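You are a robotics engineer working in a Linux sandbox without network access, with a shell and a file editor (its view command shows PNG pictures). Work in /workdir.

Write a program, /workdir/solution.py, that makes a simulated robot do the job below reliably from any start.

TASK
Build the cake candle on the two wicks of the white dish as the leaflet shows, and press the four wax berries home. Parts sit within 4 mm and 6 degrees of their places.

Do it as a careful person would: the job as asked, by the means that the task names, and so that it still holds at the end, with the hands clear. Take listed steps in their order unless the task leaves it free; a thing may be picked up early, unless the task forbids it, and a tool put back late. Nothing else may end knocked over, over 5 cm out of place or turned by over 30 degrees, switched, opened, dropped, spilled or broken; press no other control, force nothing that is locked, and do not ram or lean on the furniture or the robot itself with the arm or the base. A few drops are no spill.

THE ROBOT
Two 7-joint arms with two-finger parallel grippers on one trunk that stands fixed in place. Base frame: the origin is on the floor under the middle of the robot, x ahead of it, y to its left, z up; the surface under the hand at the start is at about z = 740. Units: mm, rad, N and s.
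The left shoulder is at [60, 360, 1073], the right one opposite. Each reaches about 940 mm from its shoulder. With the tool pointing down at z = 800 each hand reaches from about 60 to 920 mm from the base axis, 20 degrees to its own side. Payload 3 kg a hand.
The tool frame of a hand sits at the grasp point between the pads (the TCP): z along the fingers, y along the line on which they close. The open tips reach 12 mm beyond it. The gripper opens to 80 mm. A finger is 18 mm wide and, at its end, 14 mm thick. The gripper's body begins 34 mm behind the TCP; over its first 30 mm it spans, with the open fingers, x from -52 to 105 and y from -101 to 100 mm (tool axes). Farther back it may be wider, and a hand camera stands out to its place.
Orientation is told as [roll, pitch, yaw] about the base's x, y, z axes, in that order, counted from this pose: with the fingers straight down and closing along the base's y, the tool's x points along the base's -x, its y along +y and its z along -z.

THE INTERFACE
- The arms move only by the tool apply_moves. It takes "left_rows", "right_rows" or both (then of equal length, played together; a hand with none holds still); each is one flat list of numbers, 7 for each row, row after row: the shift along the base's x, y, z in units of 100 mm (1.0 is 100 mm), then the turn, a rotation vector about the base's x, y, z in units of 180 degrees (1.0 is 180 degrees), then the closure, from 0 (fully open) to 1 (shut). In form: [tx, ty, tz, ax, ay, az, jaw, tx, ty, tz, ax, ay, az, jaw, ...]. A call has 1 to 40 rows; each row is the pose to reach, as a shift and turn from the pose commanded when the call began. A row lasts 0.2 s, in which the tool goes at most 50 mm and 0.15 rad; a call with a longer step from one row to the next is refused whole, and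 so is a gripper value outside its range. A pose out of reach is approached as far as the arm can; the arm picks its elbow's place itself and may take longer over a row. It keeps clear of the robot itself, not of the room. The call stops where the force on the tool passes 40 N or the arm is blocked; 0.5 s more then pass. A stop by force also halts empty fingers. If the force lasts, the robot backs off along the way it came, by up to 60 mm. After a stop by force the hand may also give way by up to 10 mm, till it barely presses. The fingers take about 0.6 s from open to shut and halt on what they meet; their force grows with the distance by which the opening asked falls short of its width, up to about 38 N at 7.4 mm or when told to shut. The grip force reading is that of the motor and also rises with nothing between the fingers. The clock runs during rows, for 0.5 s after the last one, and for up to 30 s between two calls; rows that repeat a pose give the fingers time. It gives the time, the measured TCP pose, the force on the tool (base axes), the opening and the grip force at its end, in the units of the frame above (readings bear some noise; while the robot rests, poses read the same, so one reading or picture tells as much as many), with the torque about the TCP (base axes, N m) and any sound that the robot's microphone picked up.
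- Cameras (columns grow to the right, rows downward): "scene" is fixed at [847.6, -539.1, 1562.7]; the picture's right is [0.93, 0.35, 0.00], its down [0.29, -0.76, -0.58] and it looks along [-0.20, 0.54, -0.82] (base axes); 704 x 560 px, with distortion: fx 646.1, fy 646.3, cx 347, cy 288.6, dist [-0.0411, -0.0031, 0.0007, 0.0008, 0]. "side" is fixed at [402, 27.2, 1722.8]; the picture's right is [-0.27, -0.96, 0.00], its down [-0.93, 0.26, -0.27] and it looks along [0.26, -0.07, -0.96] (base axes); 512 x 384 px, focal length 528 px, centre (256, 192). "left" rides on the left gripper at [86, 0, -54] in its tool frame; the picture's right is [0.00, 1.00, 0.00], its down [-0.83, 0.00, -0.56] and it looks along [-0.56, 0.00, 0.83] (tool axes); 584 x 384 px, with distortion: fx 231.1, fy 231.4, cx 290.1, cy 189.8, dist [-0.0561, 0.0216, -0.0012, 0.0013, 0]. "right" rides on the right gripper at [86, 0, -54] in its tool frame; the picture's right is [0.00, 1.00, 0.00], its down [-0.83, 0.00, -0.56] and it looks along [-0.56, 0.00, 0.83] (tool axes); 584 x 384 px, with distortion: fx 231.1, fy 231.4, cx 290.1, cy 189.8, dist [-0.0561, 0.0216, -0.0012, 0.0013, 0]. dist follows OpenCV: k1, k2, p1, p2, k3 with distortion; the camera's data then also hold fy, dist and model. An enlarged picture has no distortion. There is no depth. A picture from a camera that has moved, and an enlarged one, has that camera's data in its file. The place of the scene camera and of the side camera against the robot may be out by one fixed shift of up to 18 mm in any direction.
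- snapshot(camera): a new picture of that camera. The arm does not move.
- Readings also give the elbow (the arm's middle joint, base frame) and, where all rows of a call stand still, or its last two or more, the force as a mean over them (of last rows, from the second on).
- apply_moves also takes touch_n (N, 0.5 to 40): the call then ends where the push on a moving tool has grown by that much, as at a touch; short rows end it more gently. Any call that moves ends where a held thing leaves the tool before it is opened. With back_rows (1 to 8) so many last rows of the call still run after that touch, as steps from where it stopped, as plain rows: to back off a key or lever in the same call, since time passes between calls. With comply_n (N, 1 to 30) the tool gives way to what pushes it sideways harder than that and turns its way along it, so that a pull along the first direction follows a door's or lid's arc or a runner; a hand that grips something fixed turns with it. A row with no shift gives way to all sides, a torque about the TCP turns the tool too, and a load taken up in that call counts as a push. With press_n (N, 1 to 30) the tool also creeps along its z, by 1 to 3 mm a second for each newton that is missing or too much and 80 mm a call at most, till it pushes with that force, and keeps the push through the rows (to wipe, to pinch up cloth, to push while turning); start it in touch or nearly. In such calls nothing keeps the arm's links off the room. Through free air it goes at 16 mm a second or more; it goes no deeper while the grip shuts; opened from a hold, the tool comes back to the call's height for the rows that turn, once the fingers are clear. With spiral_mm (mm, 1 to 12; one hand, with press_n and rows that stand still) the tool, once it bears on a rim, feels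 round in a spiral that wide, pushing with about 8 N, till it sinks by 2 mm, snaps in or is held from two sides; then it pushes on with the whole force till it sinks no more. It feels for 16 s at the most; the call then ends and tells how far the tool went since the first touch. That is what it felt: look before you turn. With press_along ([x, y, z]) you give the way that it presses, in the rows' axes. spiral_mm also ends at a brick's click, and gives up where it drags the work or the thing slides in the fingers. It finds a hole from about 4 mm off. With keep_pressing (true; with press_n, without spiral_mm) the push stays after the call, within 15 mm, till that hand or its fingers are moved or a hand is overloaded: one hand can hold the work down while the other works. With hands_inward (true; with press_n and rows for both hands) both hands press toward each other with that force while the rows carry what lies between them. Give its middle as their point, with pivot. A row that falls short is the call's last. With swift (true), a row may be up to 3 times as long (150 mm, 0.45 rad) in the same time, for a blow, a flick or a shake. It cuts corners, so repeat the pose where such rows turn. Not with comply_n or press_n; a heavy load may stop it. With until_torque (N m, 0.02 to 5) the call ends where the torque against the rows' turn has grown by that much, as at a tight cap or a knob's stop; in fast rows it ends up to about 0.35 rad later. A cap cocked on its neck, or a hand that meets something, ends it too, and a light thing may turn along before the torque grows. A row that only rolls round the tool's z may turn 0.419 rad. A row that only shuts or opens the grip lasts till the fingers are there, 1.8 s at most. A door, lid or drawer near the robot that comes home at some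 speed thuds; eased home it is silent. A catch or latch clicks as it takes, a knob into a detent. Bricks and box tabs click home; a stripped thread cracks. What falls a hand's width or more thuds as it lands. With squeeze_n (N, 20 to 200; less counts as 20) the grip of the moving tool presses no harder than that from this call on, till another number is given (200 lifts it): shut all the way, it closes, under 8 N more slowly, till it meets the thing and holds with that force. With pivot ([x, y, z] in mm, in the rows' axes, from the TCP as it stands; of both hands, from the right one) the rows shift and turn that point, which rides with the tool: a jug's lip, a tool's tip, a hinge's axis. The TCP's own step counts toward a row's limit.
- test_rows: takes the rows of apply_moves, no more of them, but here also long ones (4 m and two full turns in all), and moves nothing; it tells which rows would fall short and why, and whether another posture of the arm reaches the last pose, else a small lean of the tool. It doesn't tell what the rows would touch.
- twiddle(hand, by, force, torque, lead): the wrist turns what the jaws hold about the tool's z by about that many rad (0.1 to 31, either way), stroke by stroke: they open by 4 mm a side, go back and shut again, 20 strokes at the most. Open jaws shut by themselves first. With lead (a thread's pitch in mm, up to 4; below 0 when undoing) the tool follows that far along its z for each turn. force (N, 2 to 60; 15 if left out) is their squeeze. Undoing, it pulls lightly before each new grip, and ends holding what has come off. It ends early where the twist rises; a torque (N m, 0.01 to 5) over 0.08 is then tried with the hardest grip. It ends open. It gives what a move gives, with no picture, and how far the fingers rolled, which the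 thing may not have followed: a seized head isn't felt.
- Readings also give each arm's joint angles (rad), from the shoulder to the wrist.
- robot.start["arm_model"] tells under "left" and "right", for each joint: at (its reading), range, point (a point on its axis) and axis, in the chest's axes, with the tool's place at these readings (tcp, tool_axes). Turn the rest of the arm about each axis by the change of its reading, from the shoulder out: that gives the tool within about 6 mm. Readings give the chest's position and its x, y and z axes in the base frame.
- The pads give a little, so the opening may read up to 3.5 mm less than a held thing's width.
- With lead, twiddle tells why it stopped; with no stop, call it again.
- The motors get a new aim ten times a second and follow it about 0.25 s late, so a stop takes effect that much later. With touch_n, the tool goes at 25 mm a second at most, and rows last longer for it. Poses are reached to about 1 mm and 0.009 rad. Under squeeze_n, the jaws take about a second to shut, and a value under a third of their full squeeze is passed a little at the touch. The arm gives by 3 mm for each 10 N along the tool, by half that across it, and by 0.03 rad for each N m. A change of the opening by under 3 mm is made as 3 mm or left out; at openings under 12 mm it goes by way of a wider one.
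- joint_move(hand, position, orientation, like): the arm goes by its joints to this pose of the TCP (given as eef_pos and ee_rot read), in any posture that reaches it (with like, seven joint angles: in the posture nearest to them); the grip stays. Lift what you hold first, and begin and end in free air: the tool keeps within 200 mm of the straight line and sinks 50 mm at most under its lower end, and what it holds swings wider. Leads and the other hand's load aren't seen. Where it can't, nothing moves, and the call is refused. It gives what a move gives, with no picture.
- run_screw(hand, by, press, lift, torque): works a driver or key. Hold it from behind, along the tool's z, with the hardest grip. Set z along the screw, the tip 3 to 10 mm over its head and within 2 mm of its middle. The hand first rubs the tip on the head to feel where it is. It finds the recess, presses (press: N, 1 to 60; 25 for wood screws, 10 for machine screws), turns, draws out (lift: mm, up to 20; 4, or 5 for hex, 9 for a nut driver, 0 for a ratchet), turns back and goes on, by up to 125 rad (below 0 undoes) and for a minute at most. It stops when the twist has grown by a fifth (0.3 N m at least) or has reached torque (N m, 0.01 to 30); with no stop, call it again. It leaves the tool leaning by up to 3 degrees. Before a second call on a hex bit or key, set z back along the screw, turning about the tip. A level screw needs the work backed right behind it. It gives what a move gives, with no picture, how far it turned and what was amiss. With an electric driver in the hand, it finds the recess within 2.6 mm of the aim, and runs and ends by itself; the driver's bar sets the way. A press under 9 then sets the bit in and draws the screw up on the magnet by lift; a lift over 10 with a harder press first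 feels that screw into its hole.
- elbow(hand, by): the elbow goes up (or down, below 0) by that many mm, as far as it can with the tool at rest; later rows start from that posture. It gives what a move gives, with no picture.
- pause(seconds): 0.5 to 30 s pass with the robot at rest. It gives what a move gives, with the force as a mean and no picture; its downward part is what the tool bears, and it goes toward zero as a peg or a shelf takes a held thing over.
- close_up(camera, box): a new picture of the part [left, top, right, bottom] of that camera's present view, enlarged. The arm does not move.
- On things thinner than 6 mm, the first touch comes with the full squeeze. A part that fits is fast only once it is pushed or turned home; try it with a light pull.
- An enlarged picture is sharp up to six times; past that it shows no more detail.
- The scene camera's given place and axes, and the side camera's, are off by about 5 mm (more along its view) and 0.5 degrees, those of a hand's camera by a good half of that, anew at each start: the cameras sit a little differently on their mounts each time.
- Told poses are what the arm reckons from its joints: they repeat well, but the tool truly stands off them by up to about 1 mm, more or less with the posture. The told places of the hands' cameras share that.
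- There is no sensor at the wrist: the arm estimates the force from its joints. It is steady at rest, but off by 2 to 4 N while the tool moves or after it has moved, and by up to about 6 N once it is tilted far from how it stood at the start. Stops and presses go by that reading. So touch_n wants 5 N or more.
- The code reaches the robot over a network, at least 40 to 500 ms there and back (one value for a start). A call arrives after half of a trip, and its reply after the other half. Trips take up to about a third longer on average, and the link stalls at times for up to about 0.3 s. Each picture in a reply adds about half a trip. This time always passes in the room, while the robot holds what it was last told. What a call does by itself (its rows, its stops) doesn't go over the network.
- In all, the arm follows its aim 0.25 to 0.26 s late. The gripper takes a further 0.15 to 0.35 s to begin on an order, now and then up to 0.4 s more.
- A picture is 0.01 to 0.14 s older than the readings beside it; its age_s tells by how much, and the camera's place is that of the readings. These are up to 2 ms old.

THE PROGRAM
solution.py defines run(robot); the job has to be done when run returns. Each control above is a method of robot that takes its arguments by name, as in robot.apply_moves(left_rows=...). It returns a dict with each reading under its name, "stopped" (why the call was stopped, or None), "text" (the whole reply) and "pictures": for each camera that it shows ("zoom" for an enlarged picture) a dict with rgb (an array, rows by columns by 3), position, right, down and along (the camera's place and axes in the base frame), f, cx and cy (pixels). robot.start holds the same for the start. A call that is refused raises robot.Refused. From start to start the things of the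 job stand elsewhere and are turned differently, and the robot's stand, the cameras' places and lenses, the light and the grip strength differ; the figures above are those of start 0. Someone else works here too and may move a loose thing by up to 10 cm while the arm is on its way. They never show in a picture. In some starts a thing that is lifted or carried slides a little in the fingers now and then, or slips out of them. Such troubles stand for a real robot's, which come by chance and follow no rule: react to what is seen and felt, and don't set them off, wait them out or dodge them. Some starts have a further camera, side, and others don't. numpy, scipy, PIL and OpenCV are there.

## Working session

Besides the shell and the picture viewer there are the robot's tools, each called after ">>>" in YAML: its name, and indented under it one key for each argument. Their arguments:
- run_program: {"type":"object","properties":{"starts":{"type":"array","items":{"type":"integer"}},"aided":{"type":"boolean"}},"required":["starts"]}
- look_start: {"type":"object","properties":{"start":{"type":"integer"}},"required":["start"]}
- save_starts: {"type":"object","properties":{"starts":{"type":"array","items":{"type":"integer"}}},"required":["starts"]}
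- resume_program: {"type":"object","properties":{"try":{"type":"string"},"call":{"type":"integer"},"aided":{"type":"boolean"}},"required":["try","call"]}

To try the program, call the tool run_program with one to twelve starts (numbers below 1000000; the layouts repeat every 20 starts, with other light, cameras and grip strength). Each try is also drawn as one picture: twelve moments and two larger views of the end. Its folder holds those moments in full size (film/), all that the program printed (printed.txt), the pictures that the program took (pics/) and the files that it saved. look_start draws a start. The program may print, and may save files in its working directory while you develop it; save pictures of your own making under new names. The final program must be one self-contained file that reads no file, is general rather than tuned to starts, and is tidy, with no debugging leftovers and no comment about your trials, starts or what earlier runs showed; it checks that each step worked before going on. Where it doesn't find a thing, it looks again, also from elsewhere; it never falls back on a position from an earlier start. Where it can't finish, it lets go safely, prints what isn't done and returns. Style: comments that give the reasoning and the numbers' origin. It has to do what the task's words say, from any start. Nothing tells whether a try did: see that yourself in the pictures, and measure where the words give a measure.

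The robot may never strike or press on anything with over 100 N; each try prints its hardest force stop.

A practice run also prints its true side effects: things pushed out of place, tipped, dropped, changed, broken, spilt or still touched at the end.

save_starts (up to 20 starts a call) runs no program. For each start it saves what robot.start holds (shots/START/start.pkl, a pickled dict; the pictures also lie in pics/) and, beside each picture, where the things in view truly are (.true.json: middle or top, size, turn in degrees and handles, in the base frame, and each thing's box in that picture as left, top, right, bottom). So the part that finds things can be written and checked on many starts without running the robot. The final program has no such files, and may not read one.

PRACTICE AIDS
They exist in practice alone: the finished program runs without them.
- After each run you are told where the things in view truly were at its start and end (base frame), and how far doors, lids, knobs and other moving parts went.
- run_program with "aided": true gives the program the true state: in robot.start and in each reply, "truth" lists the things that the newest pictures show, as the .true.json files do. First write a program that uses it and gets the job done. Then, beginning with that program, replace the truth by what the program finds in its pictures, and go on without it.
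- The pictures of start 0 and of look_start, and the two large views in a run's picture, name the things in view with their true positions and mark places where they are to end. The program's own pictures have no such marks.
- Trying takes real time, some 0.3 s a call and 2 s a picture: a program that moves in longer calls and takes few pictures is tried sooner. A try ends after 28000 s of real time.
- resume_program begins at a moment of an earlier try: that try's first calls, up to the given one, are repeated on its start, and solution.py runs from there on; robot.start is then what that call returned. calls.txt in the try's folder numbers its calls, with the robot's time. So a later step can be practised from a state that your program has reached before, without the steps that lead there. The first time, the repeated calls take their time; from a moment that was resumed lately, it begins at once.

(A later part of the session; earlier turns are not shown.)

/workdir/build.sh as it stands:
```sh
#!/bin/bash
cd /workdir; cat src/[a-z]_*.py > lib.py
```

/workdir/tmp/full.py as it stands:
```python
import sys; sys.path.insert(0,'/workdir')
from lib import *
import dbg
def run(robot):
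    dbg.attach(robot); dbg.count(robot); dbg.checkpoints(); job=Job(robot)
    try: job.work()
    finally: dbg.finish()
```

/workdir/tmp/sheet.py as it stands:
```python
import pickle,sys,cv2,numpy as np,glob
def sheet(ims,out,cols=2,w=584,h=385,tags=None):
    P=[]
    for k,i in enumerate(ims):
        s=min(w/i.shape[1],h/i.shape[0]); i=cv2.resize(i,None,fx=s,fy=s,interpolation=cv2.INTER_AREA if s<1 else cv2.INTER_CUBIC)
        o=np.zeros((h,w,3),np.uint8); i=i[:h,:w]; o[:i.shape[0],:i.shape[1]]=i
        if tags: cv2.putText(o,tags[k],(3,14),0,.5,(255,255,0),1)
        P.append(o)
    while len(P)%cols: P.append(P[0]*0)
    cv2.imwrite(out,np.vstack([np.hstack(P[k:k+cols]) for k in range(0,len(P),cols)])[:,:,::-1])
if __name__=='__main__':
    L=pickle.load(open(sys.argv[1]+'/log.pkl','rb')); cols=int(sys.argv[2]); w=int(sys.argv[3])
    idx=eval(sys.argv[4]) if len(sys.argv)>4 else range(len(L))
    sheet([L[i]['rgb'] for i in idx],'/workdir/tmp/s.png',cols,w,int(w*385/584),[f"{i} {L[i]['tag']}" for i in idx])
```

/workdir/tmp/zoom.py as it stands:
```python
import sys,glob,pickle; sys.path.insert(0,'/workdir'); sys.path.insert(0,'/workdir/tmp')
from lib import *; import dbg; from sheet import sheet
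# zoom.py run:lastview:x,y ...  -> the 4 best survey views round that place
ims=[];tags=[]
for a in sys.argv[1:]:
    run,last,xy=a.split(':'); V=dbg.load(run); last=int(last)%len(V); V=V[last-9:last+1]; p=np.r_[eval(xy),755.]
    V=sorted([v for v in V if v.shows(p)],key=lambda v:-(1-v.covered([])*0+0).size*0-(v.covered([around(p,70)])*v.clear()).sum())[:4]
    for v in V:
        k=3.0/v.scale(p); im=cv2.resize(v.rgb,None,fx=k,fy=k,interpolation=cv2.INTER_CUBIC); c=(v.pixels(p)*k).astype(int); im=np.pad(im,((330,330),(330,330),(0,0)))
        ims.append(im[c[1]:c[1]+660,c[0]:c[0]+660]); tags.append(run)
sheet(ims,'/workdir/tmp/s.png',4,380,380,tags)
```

>>> run_program:
  starts: [98,81,83,87]

```text
start 98: the program ran to its end; ended at 1637 s after 933 calls; force stops 0; side effects: cc yellow was dropped, not set down; cc cream1 was dropped, not set down; cc brown was dropped, not set down; cc pink was dropped, not set down; cc icing was dropped, not set down; cc cream0 was dropped, not set down; picture: runs/050_start98/film.png
truly, at the start (base frame, mm): wicked cake dish middle [589.0, 57.0, 787.0], turned -92.0 degrees; brown wax sponge middle [693.0, 204.0, 747.0], turned 80.0 degrees; wax cream layer middle [466.0, -96.0, 745.0], turned -7.0 degrees; pink wax sponge middle [461.0, -207.0, 747.0], turned -104.0 degrees; wax cream layer middle [498.0, 203.0, 745.0], turned -5.0 degrees; yellow wax sponge middle [423.0, 82.0, 747.0], turned 106.0 degrees; green wax icing middle [694.0, -161.0, 746.0], turned -57.0 degrees; wax strawberry middle [394.0, -80.0, 750.0], turned -176.0 degrees; wax blackberry middle [583.0, -78.0, 749.0], turned 159.0 degrees; wax blackberry middle [492.0, 115.0, 749.0], turned 106.0 degrees; wax strawberry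 middle [768.0, -22.0, 750.0], turned 20.0 degrees; red tape gun middle [554.0, 375.0, 769.0], turned 0.0 degrees; unwicked tin middle [570.0, -358.0, 753.0], turned -90.0 degrees; unwicked tin middle [662.0, -358.0, 753.0], turned -90.0 degrees; wick bar middle [767.0, -338.0, 745.0], turned 0.0 degrees; unwicked tin middle [570.0, -450.0, 753.0], turned -90.0 degrees
truly, at the end (base frame, mm): wicked cake dish middle [589.0, 57.0, 787.0], turned -92.0 degrees; brown wax sponge middle [589.0, 57.0, 756.0], turned 89.0 degrees; wax cream layer middle [589.0, 58.0, 792.0], turned -92.0 degrees; pink wax sponge middle [589.0, 58.0, 780.0], turned 89.0 degrees; wax cream layer middle [588.0, 57.0, 768.0], turned 88.0 degrees; yellow wax sponge middle [590.0, 57.0, 804.0], turned 87.0 degrees; green wax icing middle [589.0, 58.0, 816.0], turned -92.0 degrees; wax strawberry middle [538.0, -195.0, 750.0], turned -38.0 degrees; wax blackberry middle [583.0, -78.0, 749.0], turned 159.0 degrees; wax blackberry middle [590.0, -149.0, 749.0], turned 42.0 degrees; wax strawberry middle [768.0, -22.0, 750.0], turned 20.0 degrees; red tape gun middle [554.0, 375.0, 769.0], turned 0.0 degrees; unwicked tin middle [570.0, -450.0, 753.0], turned -90.0 degrees; unwicked tin middle [570.0, -358.0, 753.0], turned -90.0 degrees; brown carton right wall middle [520.0, 555.0, 744.0], turned to 2.0 degrees (shut 90.0, open 0.0); brown carton right bottom flap middle [440.0, 555.0, 744.0], turned to -0.0 degrees (shut 90.0, open 0.0)
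truly, parts that move: brown carton right wall turns from 90 (shut) to 0 (open) degrees: 2 at the start, 2 to 2 on the way, 2 at the end; brown carton right bottom flap turns from 90 (shut) to 0 (open) degrees: -0 at the start, -0 to -0 on the way, -0 at the end; brown carton right top flap turns from 90 (shut) to 0 (open) degrees: -0 at the start, -0 to -0 on the way, -0 at the end; brown carton back wall turns from 90 (shut) to 0 (open) degrees: 178 at the start, 178 to 178 on the way, 178 at the end
Starting afresh: test drop.
Starting afresh: test drop.
Starting afresh: the fingers met something on their way round the cream.
Starting afresh: test drop.
Starting afresh: the left hand fell short by 1 mm and 0.00 rad (stopped in row 3 (left hand): the held thing left the tool; the commanded pose is now the measured one).
Starting afresh: test drop.
Starting afresh: test drop.
Starting afresh: test drop.
Starting afresh: the left hand fell short by 2 mm and 0.01 rad (stopped in row 3 (left hand): the held thing left the tool; the commanded pose is now the measured one).
stacked 6

start 81: the program ran to its end; ended at 1226 s after 742 calls; force stops 0; side effects: cc brown was dropped, not set down; cc icing was dropped, not set down; cc pink was dropped, not set down; cc yellow was dropped, not set down; cc cream1 was dropped, not set down; picture: runs/050_start81/film.png
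truly, at the start (base frame, mm): wicked cake dish middle [691.0, -63.0, 787.0], turned -86.0 degrees; brown wax sponge middle [783.0, 109.0, 747.0], turned -153.0 degrees; wax cream layer middle [558.0, -184.0, 745.0], turned 162.0 degrees; pink wax sponge middle [504.0, -310.0, 747.0], turned -127.0 degrees; wax cream layer middle [533.0, -52.0, 745.0], turned 136.0 degrees; yellow wax sponge middle [543.0, 92.0, 747.0], turned 36.0 degrees; green wax icing middle [817.0, -283.0, 746.0], turned -61.0 degrees; wax strawberry middle [676.0, -185.0, 750.0], turned 92.0 degrees; wax blackberry middle [860.0, -16.0, 749.0], turned 172.0 degrees; wax blackberry middle [617.0, -117.0, 749.0], turned 67.0 degrees; wax strawberry middle [695.0, -276.0, 750.0], turned -172.0 degrees; red tape gun middle [654.0, 275.0, 769.0], turned 0.0 degrees; unwicked tin middle [670.0, -458.0, 753.0], turned -90.0 degrees
truly, at the end (base frame, mm): wicked cake dish middle [694.0, -61.0, 787.0], turned -86.0 degrees; brown wax sponge middle [694.0, -60.0, 756.0], turned 95.0 degrees; wax cream layer middle [695.0, -61.0, 792.0], turned -86.0 degrees; pink wax sponge middle [693.0, -61.0, 780.0], turned -85.0 degrees; wax cream layer middle [694.0, -61.0, 768.0], turned 95.0 degrees; yellow wax sponge middle [694.0, -61.0, 804.0], turned 95.0 degrees; green wax icing middle [693.0, -60.0, 816.0], turned -86.0 degrees; wax strawberry middle [676.0, -185.0, 750.0], turned 92.0 degrees; wax blackberry middle [860.0, -16.0, 749.0], turned 172.0 degrees; wax blackberry middle [630.0, -126.0, 749.0], turned 23.0 degrees; wax strawberry middle [695.0, -276.0, 750.0], turned -172.0 degrees; brown carton back bottom flap middle [536.0, 485.0, 750.0], turned to 0.0 degrees (shut 90.0, open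 0.0); brown carton right bottom flap middle [540.0, 455.0, 744.0], turned to -0.0 degrees (shut 90.0, open 0.0); brown carton back wall middle [620.0, 485.0, 750.0], turned to 178.0 degrees (shut 90.0, open 0.0); brown carton right wall middle [620.0, 455.0, 744.0], turned to 2.0 degrees (shut 90.0, open 0.0); unwicked tin middle [670.0, -458.0, 753.0], turned -90.0 degrees
truly, parts that move: brown carton back bottom flap turns from 90 (shut) to 0 (open) degrees: 0 at the start, 0 to 0 on the way, 0 at the end; brown carton right bottom flap turns from 90 (shut) to 0 (open) degrees: -0 at the start, -0 to -0 on the way, -0 at the end; brown carton back wall turns from 90 (shut) to 0 (open) degrees: 178 at the start, 178 to 178 on the way, 178 at the end; brown carton right wall turns from 90 (shut) to 0 (open) degrees: 2 at the start, 2 to 2 on the way, 2 at the end; brown carton right top flap turns from 90 (shut) to 0 (open) degrees: -0 at the start, -0 to -0 on the way, -0 at the end
Starting afresh: test drop.
Starting afresh: test drop.
Starting afresh: the right hand fell short by 1 mm and 0.00 rad (stopped in row 3 (right hand): the held thing left the tool; the commanded pose is now the measured one).
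Starting afresh: test drop.
Starting afresh: test drop.
Starting afresh: test drop.
Starting afresh: the yellow is not where it was.
Starting afresh: test drop.
stacked 6

start 83: the program ran to its end; ended at 1289 s after 849 calls; force stops 0; side effects: cc icing was dropped, not set down; cc cream0 was dropped, not set down; cc cream1 was dropped, not set down; cc yellow was dropped, not set down; picture: runs/050_start83/film.png
truly, at the start (base frame, mm): wicked cake dish middle [604.0, 75.0, 787.0], turned -92.0 degrees; brown wax sponge middle [690.0, 267.0, 747.0], turned -77.0 degrees; wax cream layer middle [465.0, -36.0, 745.0], turned -3.0 degrees; pink wax sponge middle [445.0, -122.0, 747.0], turned -1.0 degrees; wax cream layer middle [476.0, 171.0, 745.0], turned 132.0 degrees; yellow wax sponge middle [430.0, 303.0, 747.0], turned 1.0 degrees; green wax icing middle [652.0, -76.0, 746.0], turned 172.0 degrees; wax strawberry middle [472.0, 233.0, 750.0], turned 77.0 degrees; wax blackberry middle [506.0, 28.0, 749.0], turned 179.0 degrees; wax blackberry middle [403.0, 39.0, 749.0], turned 131.0 degrees; wax strawberry middle [773.0, 75.0, 750.0], turned -12.0 degrees; red tape gun middle [553.0, 426.0, 769.0], turned 0.0 degrees; unwicked tin middle [570.0, -308.0, 753.0], turned -90.0 degrees; unwicked tin middle [662.0, -308.0, 753.0], turned -90.0 degrees; wick bar middle [767.0, -288.0, 745.0], turned 0.0 degrees; unwicked tin middle [570.0, -400.0, 753.0], turned -90.0 degrees
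truly, at the end (base frame, mm): wicked cake dish middle [604.0, 76.0, 787.0], turned -92.0 degrees; brown wax sponge middle [605.0, 76.0, 756.0], turned 88.0 degrees; wax cream layer middle [604.0, 77.0, 792.0], turned -92.0 degrees; pink wax sponge middle [604.0, 77.0, 780.0], turned -92.0 degrees; wax cream layer middle [604.0, 77.0, 768.0], turned 89.0 degrees; yellow wax sponge middle [604.0, 77.0, 804.0], turned 88.0 degrees; green wax icing middle [605.0, 76.0, 816.0], turned -92.0 degrees; wax strawberry middle [467.0, 229.0, 750.0], turned 89.0 degrees; wax blackberry middle [542.0, -133.0, 749.0], turned 92.0 degrees; wax blackberry middle [403.0, 39.0, 749.0], turned 131.0 degrees; wax strawberry middle [773.0, 75.0, 750.0], turned -12.0 degrees; red tape gun middle [553.0, 426.0, 769.0], turned 0.0 degrees; unwicked tin middle [570.0, -400.0, 753.0], turned -90.0 degrees; unwicked tin middle [570.0, -308.0, 753.0], turned -90.0 degrees; unwicked tin middle [662.0, -400.0, 753.0], turned -90.0 degrees; unwicked tin middle [662.0, -308.0, 753.0], turned -90.0 degrees
truly, parts that move: brown carton right bottom flap turns from 90 (shut) to 0 (open) degrees: -0 at the start, -0 to -0 on the way, -0 at the end; brown carton right wall turns from 90 (shut) to 0 (open) degrees: 2 at the start, 2 to 2 on the way, 2 at the end; brown carton back wall turns from 90 (shut) to 0 (open) degrees: 178 at the start, 178 to 178 on the way, 178 at the end; brown carton back bottom flap turns from 90 (shut) to 0 (open) degrees: 0 at the start, 0 to 0 on the way, 0 at the end; brown carton back top flap turns from 90 (shut) to 0 (open) degrees: 0 at the start, 0 to 0 on the way, 0 at the end
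Starting afresh: test drop.
Starting afresh: test drop.
Starting afresh: test drop.
Starting afresh: test drop.
Starting afresh: test drop.
Starting afresh: test drop.
stacked 6

start 87: the program ran to its end; ended at 1640 s after 782 calls; force stops 0; side effects: none; picture: runs/050_start87/film.png
truly, at the start (base frame, mm): wicked cake dish middle [649.0, 135.0, 787.0], turned -85.0 degrees; brown wax sponge middle [748.0, 340.0, 747.0], turned 138.0 degrees; wax cream layer middle [509.0, 87.0, 745.0], turned 4.0 degrees; pink wax sponge middle [487.0, -20.0, 747.0], turned 157.0 degrees; wax cream layer middle [474.0, 309.0, 745.0], turned 60.0 degrees; yellow wax sponge middle [589.0, 316.0, 747.0], turned -78.0 degrees; green wax icing middle [763.0, -22.0, 746.0], turned 147.0 degrees; wax strawberry middle [796.0, 66.0, 750.0], turned -141.0 degrees; wax blackberry middle [465.0, 185.0, 749.0], turned 172.0 degrees; wax blackberry middle [644.0, -54.0, 749.0], turned -107.0 degrees; wax strawberry middle [765.0, 253.0, 750.0], turned -19.0 degrees; red tape gun middle [604.0, 475.0, 769.0], turned 0.0 degrees; unwicked tin middle [620.0, -258.0, 753.0], turned -90.0 degrees; brown carton right bottom flap middle [490.0, 655.0, 744.0], turned to -0.0 degrees (shut 90.0, open 0.0); brown carton right wall middle [570.0, 655.0, 744.0], turned to 2.0 degrees (shut 90.0, open 0.0)
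truly, at the end (base frame, mm): wicked cake dish middle [658.0, 133.0, 787.0], turned -77.0 degrees; brown wax sponge middle [658.0, 134.0, 756.0], turned 103.0 degrees; wax cream layer middle [658.0, 133.0, 768.0], turned -77.0 degrees; pink wax sponge middle [659.0, 133.0, 780.0], turned -77.0 degrees; wax cream layer middle [658.0, 133.0, 792.0], turned 103.0 degrees; yellow wax sponge middle [658.0, 134.0, 804.0], turned -77.0 degrees; green wax icing middle [659.0, 134.0, 816.0], turned -76.0 degrees; wax strawberry middle [796.0, 66.0, 750.0], turned -141.0 degrees; wax blackberry middle [465.0, 185.0, 749.0], turned 172.0 degrees; wax blackberry middle [644.0, -54.0, 749.0], turned -107.0 degrees; wax strawberry middle [765.0, 253.0, 750.0], turned -19.0 degrees; red tape gun middle [604.0, 475.0, 769.0], turned 0.0 degrees; unwicked tin middle [620.0, -350.0, 753.0], turned -90.0 degrees; unwicked tin middle [620.0, -258.0, 753.0], turned -90.0 degrees; unwicked tin middle [712.0, -350.0, 753.0], turned -90.0 degrees; brown carton right bottom flap middle [490.0, 655.0, 744.0], turned to -0.0 degrees (shut 90.0, open 0.0)
truly, parts that move: brown carton right bottom flap turns from 90 (shut) to 0 (open) degrees: -0 at the start, -0 to -0 on the way, -0 at the end; brown carton right wall turns from 90 (shut) to 0 (open) degrees: 2 at the start, 2 to 2 on the way, 2 at the end; brown carton back bottom flap turns from 90 (shut) to 0 (open) degrees: 0 at the start, 0 to 0 on the way, 0 at the end; brown carton back wall turns from 90 (shut) to 0 (open) degrees: 178 at the start, 178 to 178 on the way, 178 at the end; brown carton right top flap turns from 90 (shut) to 0 (open) degrees: -0 at the start, -0 to -0 on the way, -0 at the end
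Starting afresh: the brown is not where it was.
Starting afresh: test drop.
Starting afresh: the left hand fell short by 1 mm and 0.01 rad (stopped in row 3 (left hand): the held thing left the tool; the commanded pose is now the measured one).
Starting afresh: test drop.
Starting afresh: test drop.
Starting afresh: test drop.
Starting afresh: test drop.
stacked 6
```

```bash
cd /workdir; cat > tmp/dsum.sh <<'EOF'
#!/bin/bash
for d in runs/$1*; do echo "== ${d#*start}"; grep -E 'DROP|layer .*False|TROUBLE|slid|STOP' $d/notes.txt | grep -v 'test drop' | cut -c1-${2:-120}; done
EOF
chmod +x tmp/dsum.sh; tmp/dsum.sh 050
```

```text
== 81
12 c39 DROP brown [724.8 -1.22 862.6]
22 c69 layer brown 3 [725.4 -1.22 752.9] [-0.69 0.72 -0.05] [-0.08 -0.00 1.00] 0.89 False
37 c156 DROP cream [620.2 -57.7 865.6]
48 c197 STOP stopped in row 3 (right hand): the held thing left the tool; the commanded pose is now the measured one [48
48 c197 TROUBLE the right hand fell short by 1 mm and 0.00 rad (stopped in row 3 (right hand): the held thing left the t
67 c295 DROP pink [609.4 -172.7 864.2]
77 c325 layer pink 1 [603.4 -165.4 748.7] [-0.07 0.99 -0.12] [0.05 0.12 0.99] 1.00 False
92 c416 DROP cream [640.5 -109.7 864.9]
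102 c445 layer cream 12 [636.2 -109.8 769.7] [-0.52 -0.79 -0.32] [-0.47 -0.05 0.88] 0.98 False
117 c531 DROP yellow [656.4 -22.4 866.3]
128 c566 TROUBLE the yellow is not where it was
142 c633 DROP green [760.2 -179.7 865.4]
152 c662 layer green 1 [760.9 -180.8 751.0] [-0.34 0.94 0.08] [-0.16 -0.14 0.98] 0.99 False
== 83
12 c39 DROP brown [615.5 102.4 863.3]
22 c68 layer brown 3 [646.6 95.8 750.2] [0.11 0.99 0.00] [-0.05 0.00 1.00] 0.81 False
37 c159 DROP cream [546.8 118.5 865.7]
47 c188 layer cream 1 [540.7 116.5 747.4] [-0.22 0.98 -0.04] [-0.15 0.01 0.99] 0.94 False
62 c285 DROP pink [568.5 32.0 866.0]
72 c316 layer pink 1 [548.4 28.1 747.9] [-0.22 0.97 -0.05] [-0.18 0.01 0.98] 1.00 False
75 c348 slid [516.4 97.1 747.3] [4.11 0.01]
96 c464 DROP cream [543.9 27.4 865.5]
106 c494 layer cream 1 [541.9 20.2 748.9] [-0.55 0.83 -0.08] [-0.15 -0.01 0.99] 0.99 False
121 c586 DROP yellow [497.1 220.5 863.8]
146 c735 DROP green [638.9 -31.2 865.4]
156 c765 layer green 1 [634.6 -25.3 747.5] [-0.96 0.29 0.04] [-0.01 -0.16 0.99] 0.98 False
== 87
12 c31 TROUBLE the brown is not where it was
23 c74 DROP brown [653.3 163.5 863.4]
33 c105 layer brown 3 [695.8 175.0 747.4] [-0.02 1.00 -0.03] [0.15 0.03 0.99] 0.74 False
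34 c112 slid [679.5 235.2 747.6] [4.13 0.01]
44 c142 layer brown 1 [684.9 230.4 748.4] [-0.04 0.99 -0.15] [-0.08 0.15 0.99] 0.85 False
59 c223 STOP stopped in row 3 (left hand): the held thing left the tool; the commanded pose is now the measured one [508
59 c223 TROUBLE the left hand fell short by 1 mm and 0.01 rad (stopped in row 3 (left hand): the held thing left the too
73 c294 DROP pink [605.3 84.6 865.7]
83 c324 layer pink 1 [603.7 84.8 760.0] [0.39 0.90 0.21] [-0.33 -0.08 0.94] 0.99 False
98 c410 DROP cream [640.4 150.0 864.3]
108 c440 layer cream 1 [578.6 158.7 747.9] [0.32 0.94 0.07] [-0.12 -0.03 0.99] 0.91 False
123 c530 DROP yellow [650.8 155.0 865.3]
133 c560 layer yellow 1 [588.3 139.0 745.4] [-0.25 0.97 -0.00] [-0.19 -0.04 0.98] 1.00 False
134 c566 slid [569.8 148.4 745.0] [3.33 0.01]
145 c602 slid [549.4 170.9 740.0] [2.22 0.00]
149 c643 DROP green [676.0 107.1 864.7]
159 c673 layer green 3 [720.6 108.4 756.9] [-0.03 1.00 -0.01] [-0.15 0.00 0.99] 0.91 False
160 c679 slid [724.9 3.31 756.8] [2.22 0.01]
170 c709 layer green 1 [723.1 16.5 754.7] [-0.02 1.00 0.08] [-0.31 -0.09 0.95] 1.00 False
== 98
12 c39 DROP brown [665.6 165.0 866.2]
22 c68 layer brown 1 [663.4 165.7 749.7] [0.18 0.98 -0.09] [-0.12 0.12 0.99] 0.96 False
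37 c163 DROP cream [575.6 77.5 864.7]
47 c193 layer cream 1 [528.2 99.7 748.2] [0.26 0.96 0.03] [-0.18 0.02 0.98] 0.96 False
50 c229 TROUBLE the fingers met something on their way round the cream
60 c257 layer cream 1 [528.0 99.6 748.1] [0.27 0.96 0.03] [-0.17 0.01 0.99] 0.96 False
75 c348 DROP pink [543.5 -35.5 865.4]
85 c378 layer pink 1 [529.3 -37.7 749.6] [-0.04 1.00 -0.01] [-0.02 0.01 1.00] 1.00 False
97 c442 STOP stopped in row 3 (left hand): the held thing left the tool; the commanded pose is now the measured one [496
97 c442 TROUBLE the left hand fell short by 1 mm and 0.00 rad (stopped in row 3 (left hand): the held thing left the too
113 c543 DROP cream [514.5 -34.8 865.1]
123 c572 layer cream 1 [513.9 -33.8 757.3] [0.83 0.48 0.28] [-0.25 -0.13 0.96] 0.96 False
138 c660 DROP yellow [544.1 64.8 866.2]
149 c697 slid [450.4 66.1 740.0] [1.56 0.00]
153 c743 DROP green [616.4 0.54 866.6]
163 c773 layer green 1 [671.4 4.86 754.3] [0.21 0.98 0.08] [-0.37 0.00 0.93] 1.00 False
164 c779 slid [655.6 -68.5 754.4] [5.03 0.01]
174 c808 layer green 1 [654.5 -65.9 749.6] [0.17 0.98 0.05] [-0.25 -0.00 0.97] 1.00 False
175 c825 STOP stopped in row 3 (left hand): the held thing left the tool; the commanded pose is now the measured one [65
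175 c825 TROUBLE the left hand fell short by 2 mm and 0.01 rad (stopped in row 3 (left hand): the held thing left the to
185 c855 layer green 1 [653.4 -67.4 749.6] [0.16 0.99 0.05] [-0.25 -0.00 0.97] 1.00 False
```

```bash
cd /workdir; ./build.sh; cp tmp/full.py solution.py; tail -5 runs/050_start87/calls.txt | cut -c1-200; grep -h ' thread ' runs/050_start87/notes.txt runs/050_start98/notes.txt | cut -c1-100
```

```text
778 1633.7 s apply_moves
779 1634.8 s apply_moves
780 1635.3 s test_rows
781 1636.5 s apply_moves
782 1639.8 s apply_moves
57 c207 thread 30 0.10 [1.70 -1.90 -2.40] [0 0] 0
71 c277 thread 18 -0.02 [2.80 -2.40 -0.20] [0 0] 3.14
96 c390 thread 6 -0.34 [1.50 -2.30 -0.80] [0 0] 0
121 c514 thread 0 0.52 [0.20 -2.30 -0.40] [0 0] 0
147 c622 thread 0 0.42 [2.10 -0.40 -1.40] [0 0] 0
183 c773 thread 0 0.50 [0.60 -3.40 0.10] [0 0] 0
35 c138 thread 30 0.02 [-0.60 2.00 -0.80] [0 0] 0
73 c325 thread 18 -0.42 [0.10 -0.30 0.40] [0 0] 0
109 c495 thread 6 -0.27 [1.20 0.50 -2.00] [0 0] 3.14
136 c639 thread 0 0.40 [1.10 1.00 0.40] [0 0] 3.14
151 c726 thread 0 0.49 [0.10 -0.90 -0.20] [0 0] 0
198 c924 thread 0 0.43 [0.40 0.40 0.10] [0 0] 0
```

>>> run_program:
  starts: [98,114,129]

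```text
start 98: the program ran to its end; ended at 961 s after 710 calls; force stops 0; side effects: none; picture: runs/051_start98/film.png
truly, at the start (base frame, mm): wicked cake dish middle [589.0, 57.0, 787.0], turned -92.0 degrees; brown wax sponge middle [693.0, 204.0, 747.0], turned 80.0 degrees; wax cream layer middle [466.0, -96.0, 745.0], turned -7.0 degrees; pink wax sponge middle [461.0, -207.0, 747.0], turned -104.0 degrees; wax cream layer middle [498.0, 203.0, 745.0], turned -5.0 degrees; yellow wax sponge middle [423.0, 82.0, 747.0], turned 106.0 degrees; green wax icing middle [694.0, -161.0, 746.0], turned -57.0 degrees; wax strawberry middle [394.0, -80.0, 750.0], turned -176.0 degrees; wax blackberry middle [583.0, -78.0, 749.0], turned 159.0 degrees; wax blackberry middle [492.0, 115.0, 749.0], turned 106.0 degrees; wax strawberry middle [768.0, -22.0, 750.0], turned 20.0 degrees; red tape gun middle [554.0, 375.0, 769.0], turned 0.0 degrees; unwicked tin middle [570.0, -358.0, 753.0], turned -90.0 degrees; unwicked tin middle [662.0, -358.0, 753.0], turned -90.0 degrees; wick bar middle [767.0, -338.0, 745.0], turned 0.0 degrees; unwicked tin middle [570.0, -450.0, 753.0], turned -90.0 degrees
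truly, at the end (base frame, mm): wicked cake dish middle [589.0, 57.0, 787.0], turned -92.0 degrees; brown wax sponge middle [589.0, 57.0, 756.0], turned 88.0 degrees; wax cream layer middle [590.0, 58.0, 792.0], turned 88.0 degrees; pink wax sponge middle [589.0, 58.0, 780.0], turned -92.0 degrees; wax cream layer middle [590.0, 57.0, 768.0], turned 88.0 degrees; yellow wax sponge middle [590.0, 56.0, 804.0], turned 88.0 degrees; green wax icing middle [590.0, 57.0, 816.0], turned -92.0 degrees; wax strawberry middle [592.0, 105.0, 829.0], turned 104.0 degrees; wax blackberry middle [590.0, 70.0, 827.0], turned -77.0 degrees; wax blackberry middle [589.0, 44.0, 827.0], turned 86.0 degrees; wax strawberry middle [588.0, 9.0, 829.0], turned -139.0 degrees; red tape gun middle [554.0, 375.0, 769.0], turned 0.0 degrees; unwicked tin middle [570.0, -450.0, 753.0], turned -90.0 degrees; unwicked tin middle [570.0, -358.0, 753.0], turned -90.0 degrees; brown carton right wall middle [520.0, 555.0, 744.0], turned to 2.0 degrees (shut 90.0, open 0.0); brown carton right bottom flap middle [440.0, 555.0, 744.0], turned to -0.0 degrees (shut 90.0, open 0.0)
truly, parts that move: brown carton right wall turns from 90 (shut) to 0 (open) degrees: 2 at the start, 2 to 2 on the way, 2 at the end; brown carton right bottom flap turns from 90 (shut) to 0 (open) degrees: -0 at the start, -0 to -0 on the way, -0 at the end; brown carton right top flap turns from 90 (shut) to 0 (open) degrees: -0 at the start, -0 to -0 on the way, -0 at the end; brown carton back wall turns from 90 (shut) to 0 (open) degrees: 178 at the start, 178 to 178 on the way, 178 at the end
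Starting afresh: the left hand fell short by 1 mm and 0.00 rad (stopped in row 3 (left hand): the held thing left the tool; the commanded pose is now the measured one).
The cake candle is built and its berries are home.

start 114: the program ran to its end; ended at 5043 s after 3576 calls; force stops 0; side effects: none; picture: runs/051_start114/film.png
truly, at the start (base frame, mm): wicked cake dish middle [635.0, 35.0, 787.0], turned -90.0 degrees; brown wax sponge middle [693.0, 227.0, 747.0], turned 153.0 degrees; wax cream layer middle [762.0, -189.0, 745.0], turned -136.0 degrees; pink wax sponge middle [566.0, -127.0, 747.0], turned 101.0 degrees; wax cream layer middle [537.0, 163.0, 745.0], turned -1.0 degrees; yellow wax sponge middle [530.0, 253.0, 747.0], turned -15.0 degrees; green wax icing middle [498.0, 18.0, 746.0], turned 162.0 degrees; wax strawberry middle [548.0, 94.0, 750.0], turned -143.0 degrees; wax blackberry middle [742.0, -89.0, 749.0], turned -29.0 degrees; wax blackberry middle [833.0, -99.0, 749.0], turned -127.0 degrees; wax strawberry middle [790.0, 45.0, 750.0], turned 7.0 degrees; unwicked tin middle [620.0, -358.0, 753.0], turned -90.0 degrees; unwicked tin middle [712.0, -358.0, 753.0], turned -90.0 degrees; red tape gun middle [603.0, 376.0, 769.0], turned 0.0 degrees; wick bar middle [817.0, -338.0, 745.0], turned 0.0 degrees; berry block middle [740.0, 35.0, 748.0], turned -90.0 degrees
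truly, at the end (base frame, mm): wicked cake dish middle [636.0, 35.0, 787.0], turned -90.0 degrees; brown wax sponge middle [635.0, 35.0, 756.0], turned 90.0 degrees; wax cream layer middle [636.0, 35.0, 792.0], turned -90.0 degrees; pink wax sponge middle [636.0, 36.0, 780.0], turned 90.0 degrees; wax cream layer middle [636.0, 36.0, 768.0], turned 91.0 degrees; yellow wax sponge middle [637.0, 36.0, 804.0], turned -90.0 degrees; green wax icing middle [630.0, 36.0, 834.0], turned -100.0 degrees; wax strawberry middle [525.0, -136.0, 756.0], turned -135.0 degrees; wax blackberry middle [466.0, 0.0, 754.0], turned -102.0 degrees; wax blackberry middle [833.0, -99.0, 749.0], turned -127.0 degrees; wax strawberry middle [467.0, 75.0, 756.0], turned 60.0 degrees; red tape gun middle [603.0, 376.0, 769.0], turned 0.0 degrees; unwicked tin middle [620.0, -450.0, 753.0], turned -90.0 degrees; unwicked tin middle [620.0, -358.0, 753.0], turned -90.0 degrees; brown carton back bottom flap middle [486.0, 585.0, 750.0], turned to 0.0 degrees (shut 90.0, open 0.0); brown carton right wall middle [570.0, 555.0, 744.0], turned to 2.0 degrees (shut 90.0, open 0.0)
truly, parts that move: brown carton right bottom flap turns from 90 (shut) to 0 (open) degrees: -0 at the start, -0 to -0 on the way, -0 at the end; brown carton back bottom flap turns from 90 (shut) to 0 (open) degrees: 0 at the start, 0 to 0 on the way, 0 at the end; brown carton right wall turns from 90 (shut) to 0 (open) degrees: 2 at the start, 2 to 2 on the way, 2 at the end; brown carton right top flap turns from 90 (shut) to 0 (open) degrees: -0 at the start, -0 to -0 on the way, -0 at the end; brown carton back top flap turns from 90 (shut) to 0 (open) degrees: 0 at the start, 0 to 0 on the way, 0 at the end; brown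 carton back wall turns from 90 (shut) to 0 (open) degrees: 178 at the start, 178 to 178 on the way, 178 at the end
Starting afresh: the brown is not where it was.
Starting afresh: the left hand fell short by 1 mm and 0.01 rad (stopped in row 16 (left hand): the held thing left the tool; the commanded pose is now the measured one).
Starting afresh: the cake is not where it was.
Starting afresh: the blackberry cannot be taken across its axis.
Starting afresh: the blackberry cannot be taken across its axis.
Starting afresh: the blackberry slipped out of the left hand.
Starting afresh: the blackberry cannot be taken across its axis.
Starting afresh: the blackberry cannot be taken across its axis.
Starting afresh: the blackberry cannot be taken across its axis.
Starting afresh: the blackberry cannot be taken across its axis.
Starting afresh: the blackberry cannot be taken across its axis.
Starting afresh: the blackberry cannot be taken across its axis.
Starting afresh: the blackberry keeps looking different.
Starting afresh: the blackberry keeps looking different.
Starting afresh: the blackberry cannot be taken across its axis.
Starting afresh: the blackberry cannot be taken across its axis.
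Starting afresh: the blackberry cannot be taken across its axis.
Starting afresh: the blackberry keeps looking different.
Starting afresh: the cake is not where it was.
Starting afresh: the cake is not where it was.
Starting afresh: the strawberry keeps looking different.
Starting afresh: the strawberry keeps looking different.
Starting afresh: the strawberry cannot be taken across its axis.
Starting afresh: the strawberry slipped out of the left hand.
Starting afresh: the cake is not where it was.
Starting afresh: the strawberry keeps looking different.
Starting afresh: the strawberry keeps looking different.
Starting afresh: the strawberry cannot be taken across its axis.
Starting afresh: the strawberry keeps looking different.
Starting afresh: the strawberry keeps looking different.
Starting afresh: the strawberry keeps looking different.
Starting afresh: the strawberry keeps looking different.
Starting afresh: the strawberry keeps looking different.
Starting afresh: the strawberry cannot be taken across its axis.
Not done: a blackberry, a blackberry, a strawberry, a strawberry.

start 129: the program ran to its end; ended at 881 s after 675 calls; force stops 0; side effects: none; picture: runs/051_start129/film.png
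truly, at the start (base frame, mm): wicked cake dish middle [528.0, -181.0, 787.0], turned -89.0 degrees; brown wax sponge middle [669.0, 235.0, 747.0], turned 25.0 degrees; wax cream layer middle [509.0, 44.0, 745.0], turned -104.0 degrees; pink wax sponge middle [408.0, -193.0, 747.0], turned 85.0 degrees; wax cream layer middle [502.0, 187.0, 745.0], turned 7.0 degrees; yellow wax sponge middle [506.0, 266.0, 747.0], turned 0.0 degrees; green wax icing middle [638.0, -43.0, 746.0], turned 80.0 degrees; wax strawberry middle [704.0, -160.0, 750.0], turned -1.0 degrees; wax blackberry middle [810.0, 145.0, 749.0], turned -90.0 degrees; wax blackberry middle [802.0, -27.0, 749.0], turned -82.0 degrees; wax strawberry middle [739.0, -82.0, 750.0], turned -91.0 degrees; red tape gun middle [604.0, 375.0, 769.0], turned 0.0 degrees; unwicked tin middle [620.0, -358.0, 753.0], turned -90.0 degrees; berry block middle [740.0, 35.0, 748.0], turned -90.0 degrees; unwicked tin middle [712.0, -358.0, 753.0], turned -90.0 degrees; unwicked tin middle [620.0, -450.0, 753.0], turned -90.0 degrees
truly, at the end (base frame, mm): wicked cake dish middle [528.0, -181.0, 787.0], turned -89.0 degrees; brown wax sponge middle [529.0, -181.0, 756.0], turned 91.0 degrees; wax cream layer middle [528.0, -182.0, 768.0], turned -89.0 degrees; pink wax sponge middle [529.0, -180.0, 780.0], turned 91.0 degrees; wax cream layer middle [529.0, -182.0, 792.0], turned 91.0 degrees; yellow wax sponge middle [529.0, -181.0, 804.0], turned 91.0 degrees; green wax icing middle [529.0, -182.0, 816.0], turned 91.0 degrees; wax strawberry middle [529.0, -230.0, 829.0], turned -135.0 degrees; wax blackberry middle [528.0, -169.0, 827.0], turned -76.0 degrees; wax blackberry middle [529.0, -195.0, 827.0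], turned -74.0 degrees; wax strawberry middle [528.0, -134.0, 829.0], turned 63.0 degrees; red tape gun middle [604.0, 375.0, 769.0], turned 0.0 degrees; unwicked tin middle [620.0, -450.0, 753.0], turned -90.0 degrees; brown carton right bottom flap middle [490.0, 555.0, 744.0], turned to -0.0 degrees (shut 90.0, open 0.0); unwicked tin middle [620.0, -358.0, 753.0], turned -90.0 degrees; brown carton back bottom flap middle [486.0, 585.0, 750.0], turned to 0.0 degrees (shut 90.0, open 0.0)
truly, parts that move: brown carton right bottom flap turns from 90 (shut) to 0 (open) degrees: -0 at the start, -0 to -0 on the way, -0 at the end; brown carton back bottom flap turns from 90 (shut) to 0 (open) degrees: 0 at the start, 0 to 0 on the way, 0 at the end; brown carton right wall turns from 90 (shut) to 0 (open) degrees: 2 at the start, 2 to 2 on the way, 2 at the end; brown carton right top flap turns from 90 (shut) to 0 (open) degrees: -0 at the start, -0 to -0 on the way, -0 at the end; brown carton back wall turns from 90 (shut) to 0 (open) degrees: 178 at the start, 178 to 178 on the way, 178 at the end
The cake candle is built and its berries are home.
```

```bash
cd /workdir; grep -n 'STOP' runs/051_start114/notes.txt | head -3; n=$(grep -n 'STOP' runs/051_start114/notes.txt | head -1 | cut -d: -f1); sed -n "$((n-8)),$((n+40))p" runs/051_start114/notes.txt | cut -c1-220
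```

```text
102:41 c230 STOP stopped in row 16 (left hand): the held thing left the tool; the commanded pose is now the measured one [636.9 34.7 863.8] [480.1 -420.1 1050.2]
162:115 c622 STOP stopped in row 13 (left hand): the held thing left the tool; the commanded pose is now the measured one [465.0 0.40 842.0] [481.0 -419.1 1050.3]
447:493 c2654 STOP stopped in row 6 (left hand): the held thing left the tool; the commanded pose is now the measured one [510.3 -135.8 864.0] [479.8 -420.7 1049.5]
39 c202 dish [636.8 34.8 739.8] [0.09 0.01] 1.00
39 c207 thread 0 1.94 [-0.80 -1.20 2.50] [1.60 0.00] 0
40 c211 face yellow 0.97
40 c211 >> add_layer
41 c216 measure green [498.5 18.2 740.0] [1.46 0.00] 0.00 0.84
41 c216 grasp left 0.04 False [498.5 18.2 754.5] [0.00 0.00 0.00] [9.66 2.55]
41 c226 shut 49.8 28.1
41 c227 >> thread left
41 c230 STOP stopped in row 16 (left hand): the held thing left the tool; the commanded pose is now the measured one [636.9 34.7 863.8] [480.1 -420.1 1050.2]
41 c230 TROUBLE the left hand fell short by 1 mm and 0.01 rad (stopped in row 16 (left hand): the held thing left the tool; the commanded pose is now the measured one)
51 c259 leaflet 822.0 0.06 126.0
51 c259 slab dish 0.89 [636.0 36.0]
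51 c259 face green 0.88
51 c259 >> add_berry -13.0 blackberry
53 c268 measure blackberry [739.2 -87.8 750.7] [1.50 3.09] 88.6 0.82
55 c277 measure blackberry [739.5 -87.6 750.5] [0.41 0.04] 87.6 0.82
55 c277 grasp right 0.05 True [737.5 -86.5 755.1] [0.00 -2.43 0.00] [5.38 2.75]
55 c281 shut 17.8 17.3
55 c282 >> stand_up right
57 c295 sight left [580.9 81.1 899.6] [0.04 -0.08 1.00] 0.73
57 c295 peg [1.21 -0.86 -7.26]
57 c297 under -0.07 [1.30 -0.90 -0.10] 12.2
57 c299 slot 8.50 0.00
59 c308 sight right [579.4 81.5 899.3] [-0.04 -0.08 1.00] 0.89
59 c308 rests [-17.6 -1.29 2.26]
59 c312 taken 17.8 18.1
59 c315 >> insert right -13.0
62 c327 inspect [-0.38 -0.11 5.91] [-0.63 -0.10 6.45] [0.02 0.00 -1.00] [-1.01 -0.15 23.2] 0.76
62 c331 untwist left [-0.03 -0.35 -0.11 2.50 -0.04 0.99 -0.11] None
63 c335 icing [0.20 5.41 0.31] 0.54
63 c335 TROUBLE the cake is not where it was
73 c372 leaflet 822.0 0.06 126.0
73 c372 slab dish 0.90 [636.0 36.0]
73 c372 >> add_berry -13.0 blackberry
75 c382 measure blackberry [466.6 -0.76 759.1] [2.92 0.02] 5.41 0.97
75 c382 grasp left 4.00 False [466.6 -0.76 763.6] [0.00 0.00 0.00] [30.0 11.6]
75 c387 shut 17.8 19.3
77 c405 measure blackberry [465.1 1.33 757.8] [1.39 0.01] 4.73 0.99
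77 c405 grasp left 4.00 False [465.1 1.33 762.3] [0.00 0.00 0.00] [30.0 10.3]
77 c410 shut 17.8 16.7
79 c428 measure blackberry [464.8 0.46 757.3] [0.45 0.33] 4.50 0.97
79 c428 grasp left 4.00 False [464.8 0.46 761.8] [0.00 0.00 0.00] [30.0 9.81]
79 c434 shut 17.8 17.6
79 c443 TROUBLE the blackberry cannot be taken across its axis
89 c471 leaflet 822.0 0.06 126.0
89 c471 slab dish 0.89 [636.0 36.0]
89 c471 >> add_berry -13.0 blackberry
91 c480 measure blackberry [464.0 0.09 758.1] [0.89 2.10] 2.74 0.96
93 c489 measure blackberry [463.4 -0.19 758.6] [0.90 0.02] 3.12 0.97
```

```bash
cd /workdir; python tmp/zoom.py 051_start114:51:635,35 2>/dev/null; cp tmp/s.png tmp/s1.png; python tmp/sheet.py runs/051_start114 4 380 "[63,74,75,76]"; python -c "
import cv2,numpy as np
a=cv2.imread('tmp/s1.png'); b=cv2.imread('tmp/s.png'); cv2.imwrite('tmp/s.png',np.vstack([a,b]))"
```

```text
(no output)
```

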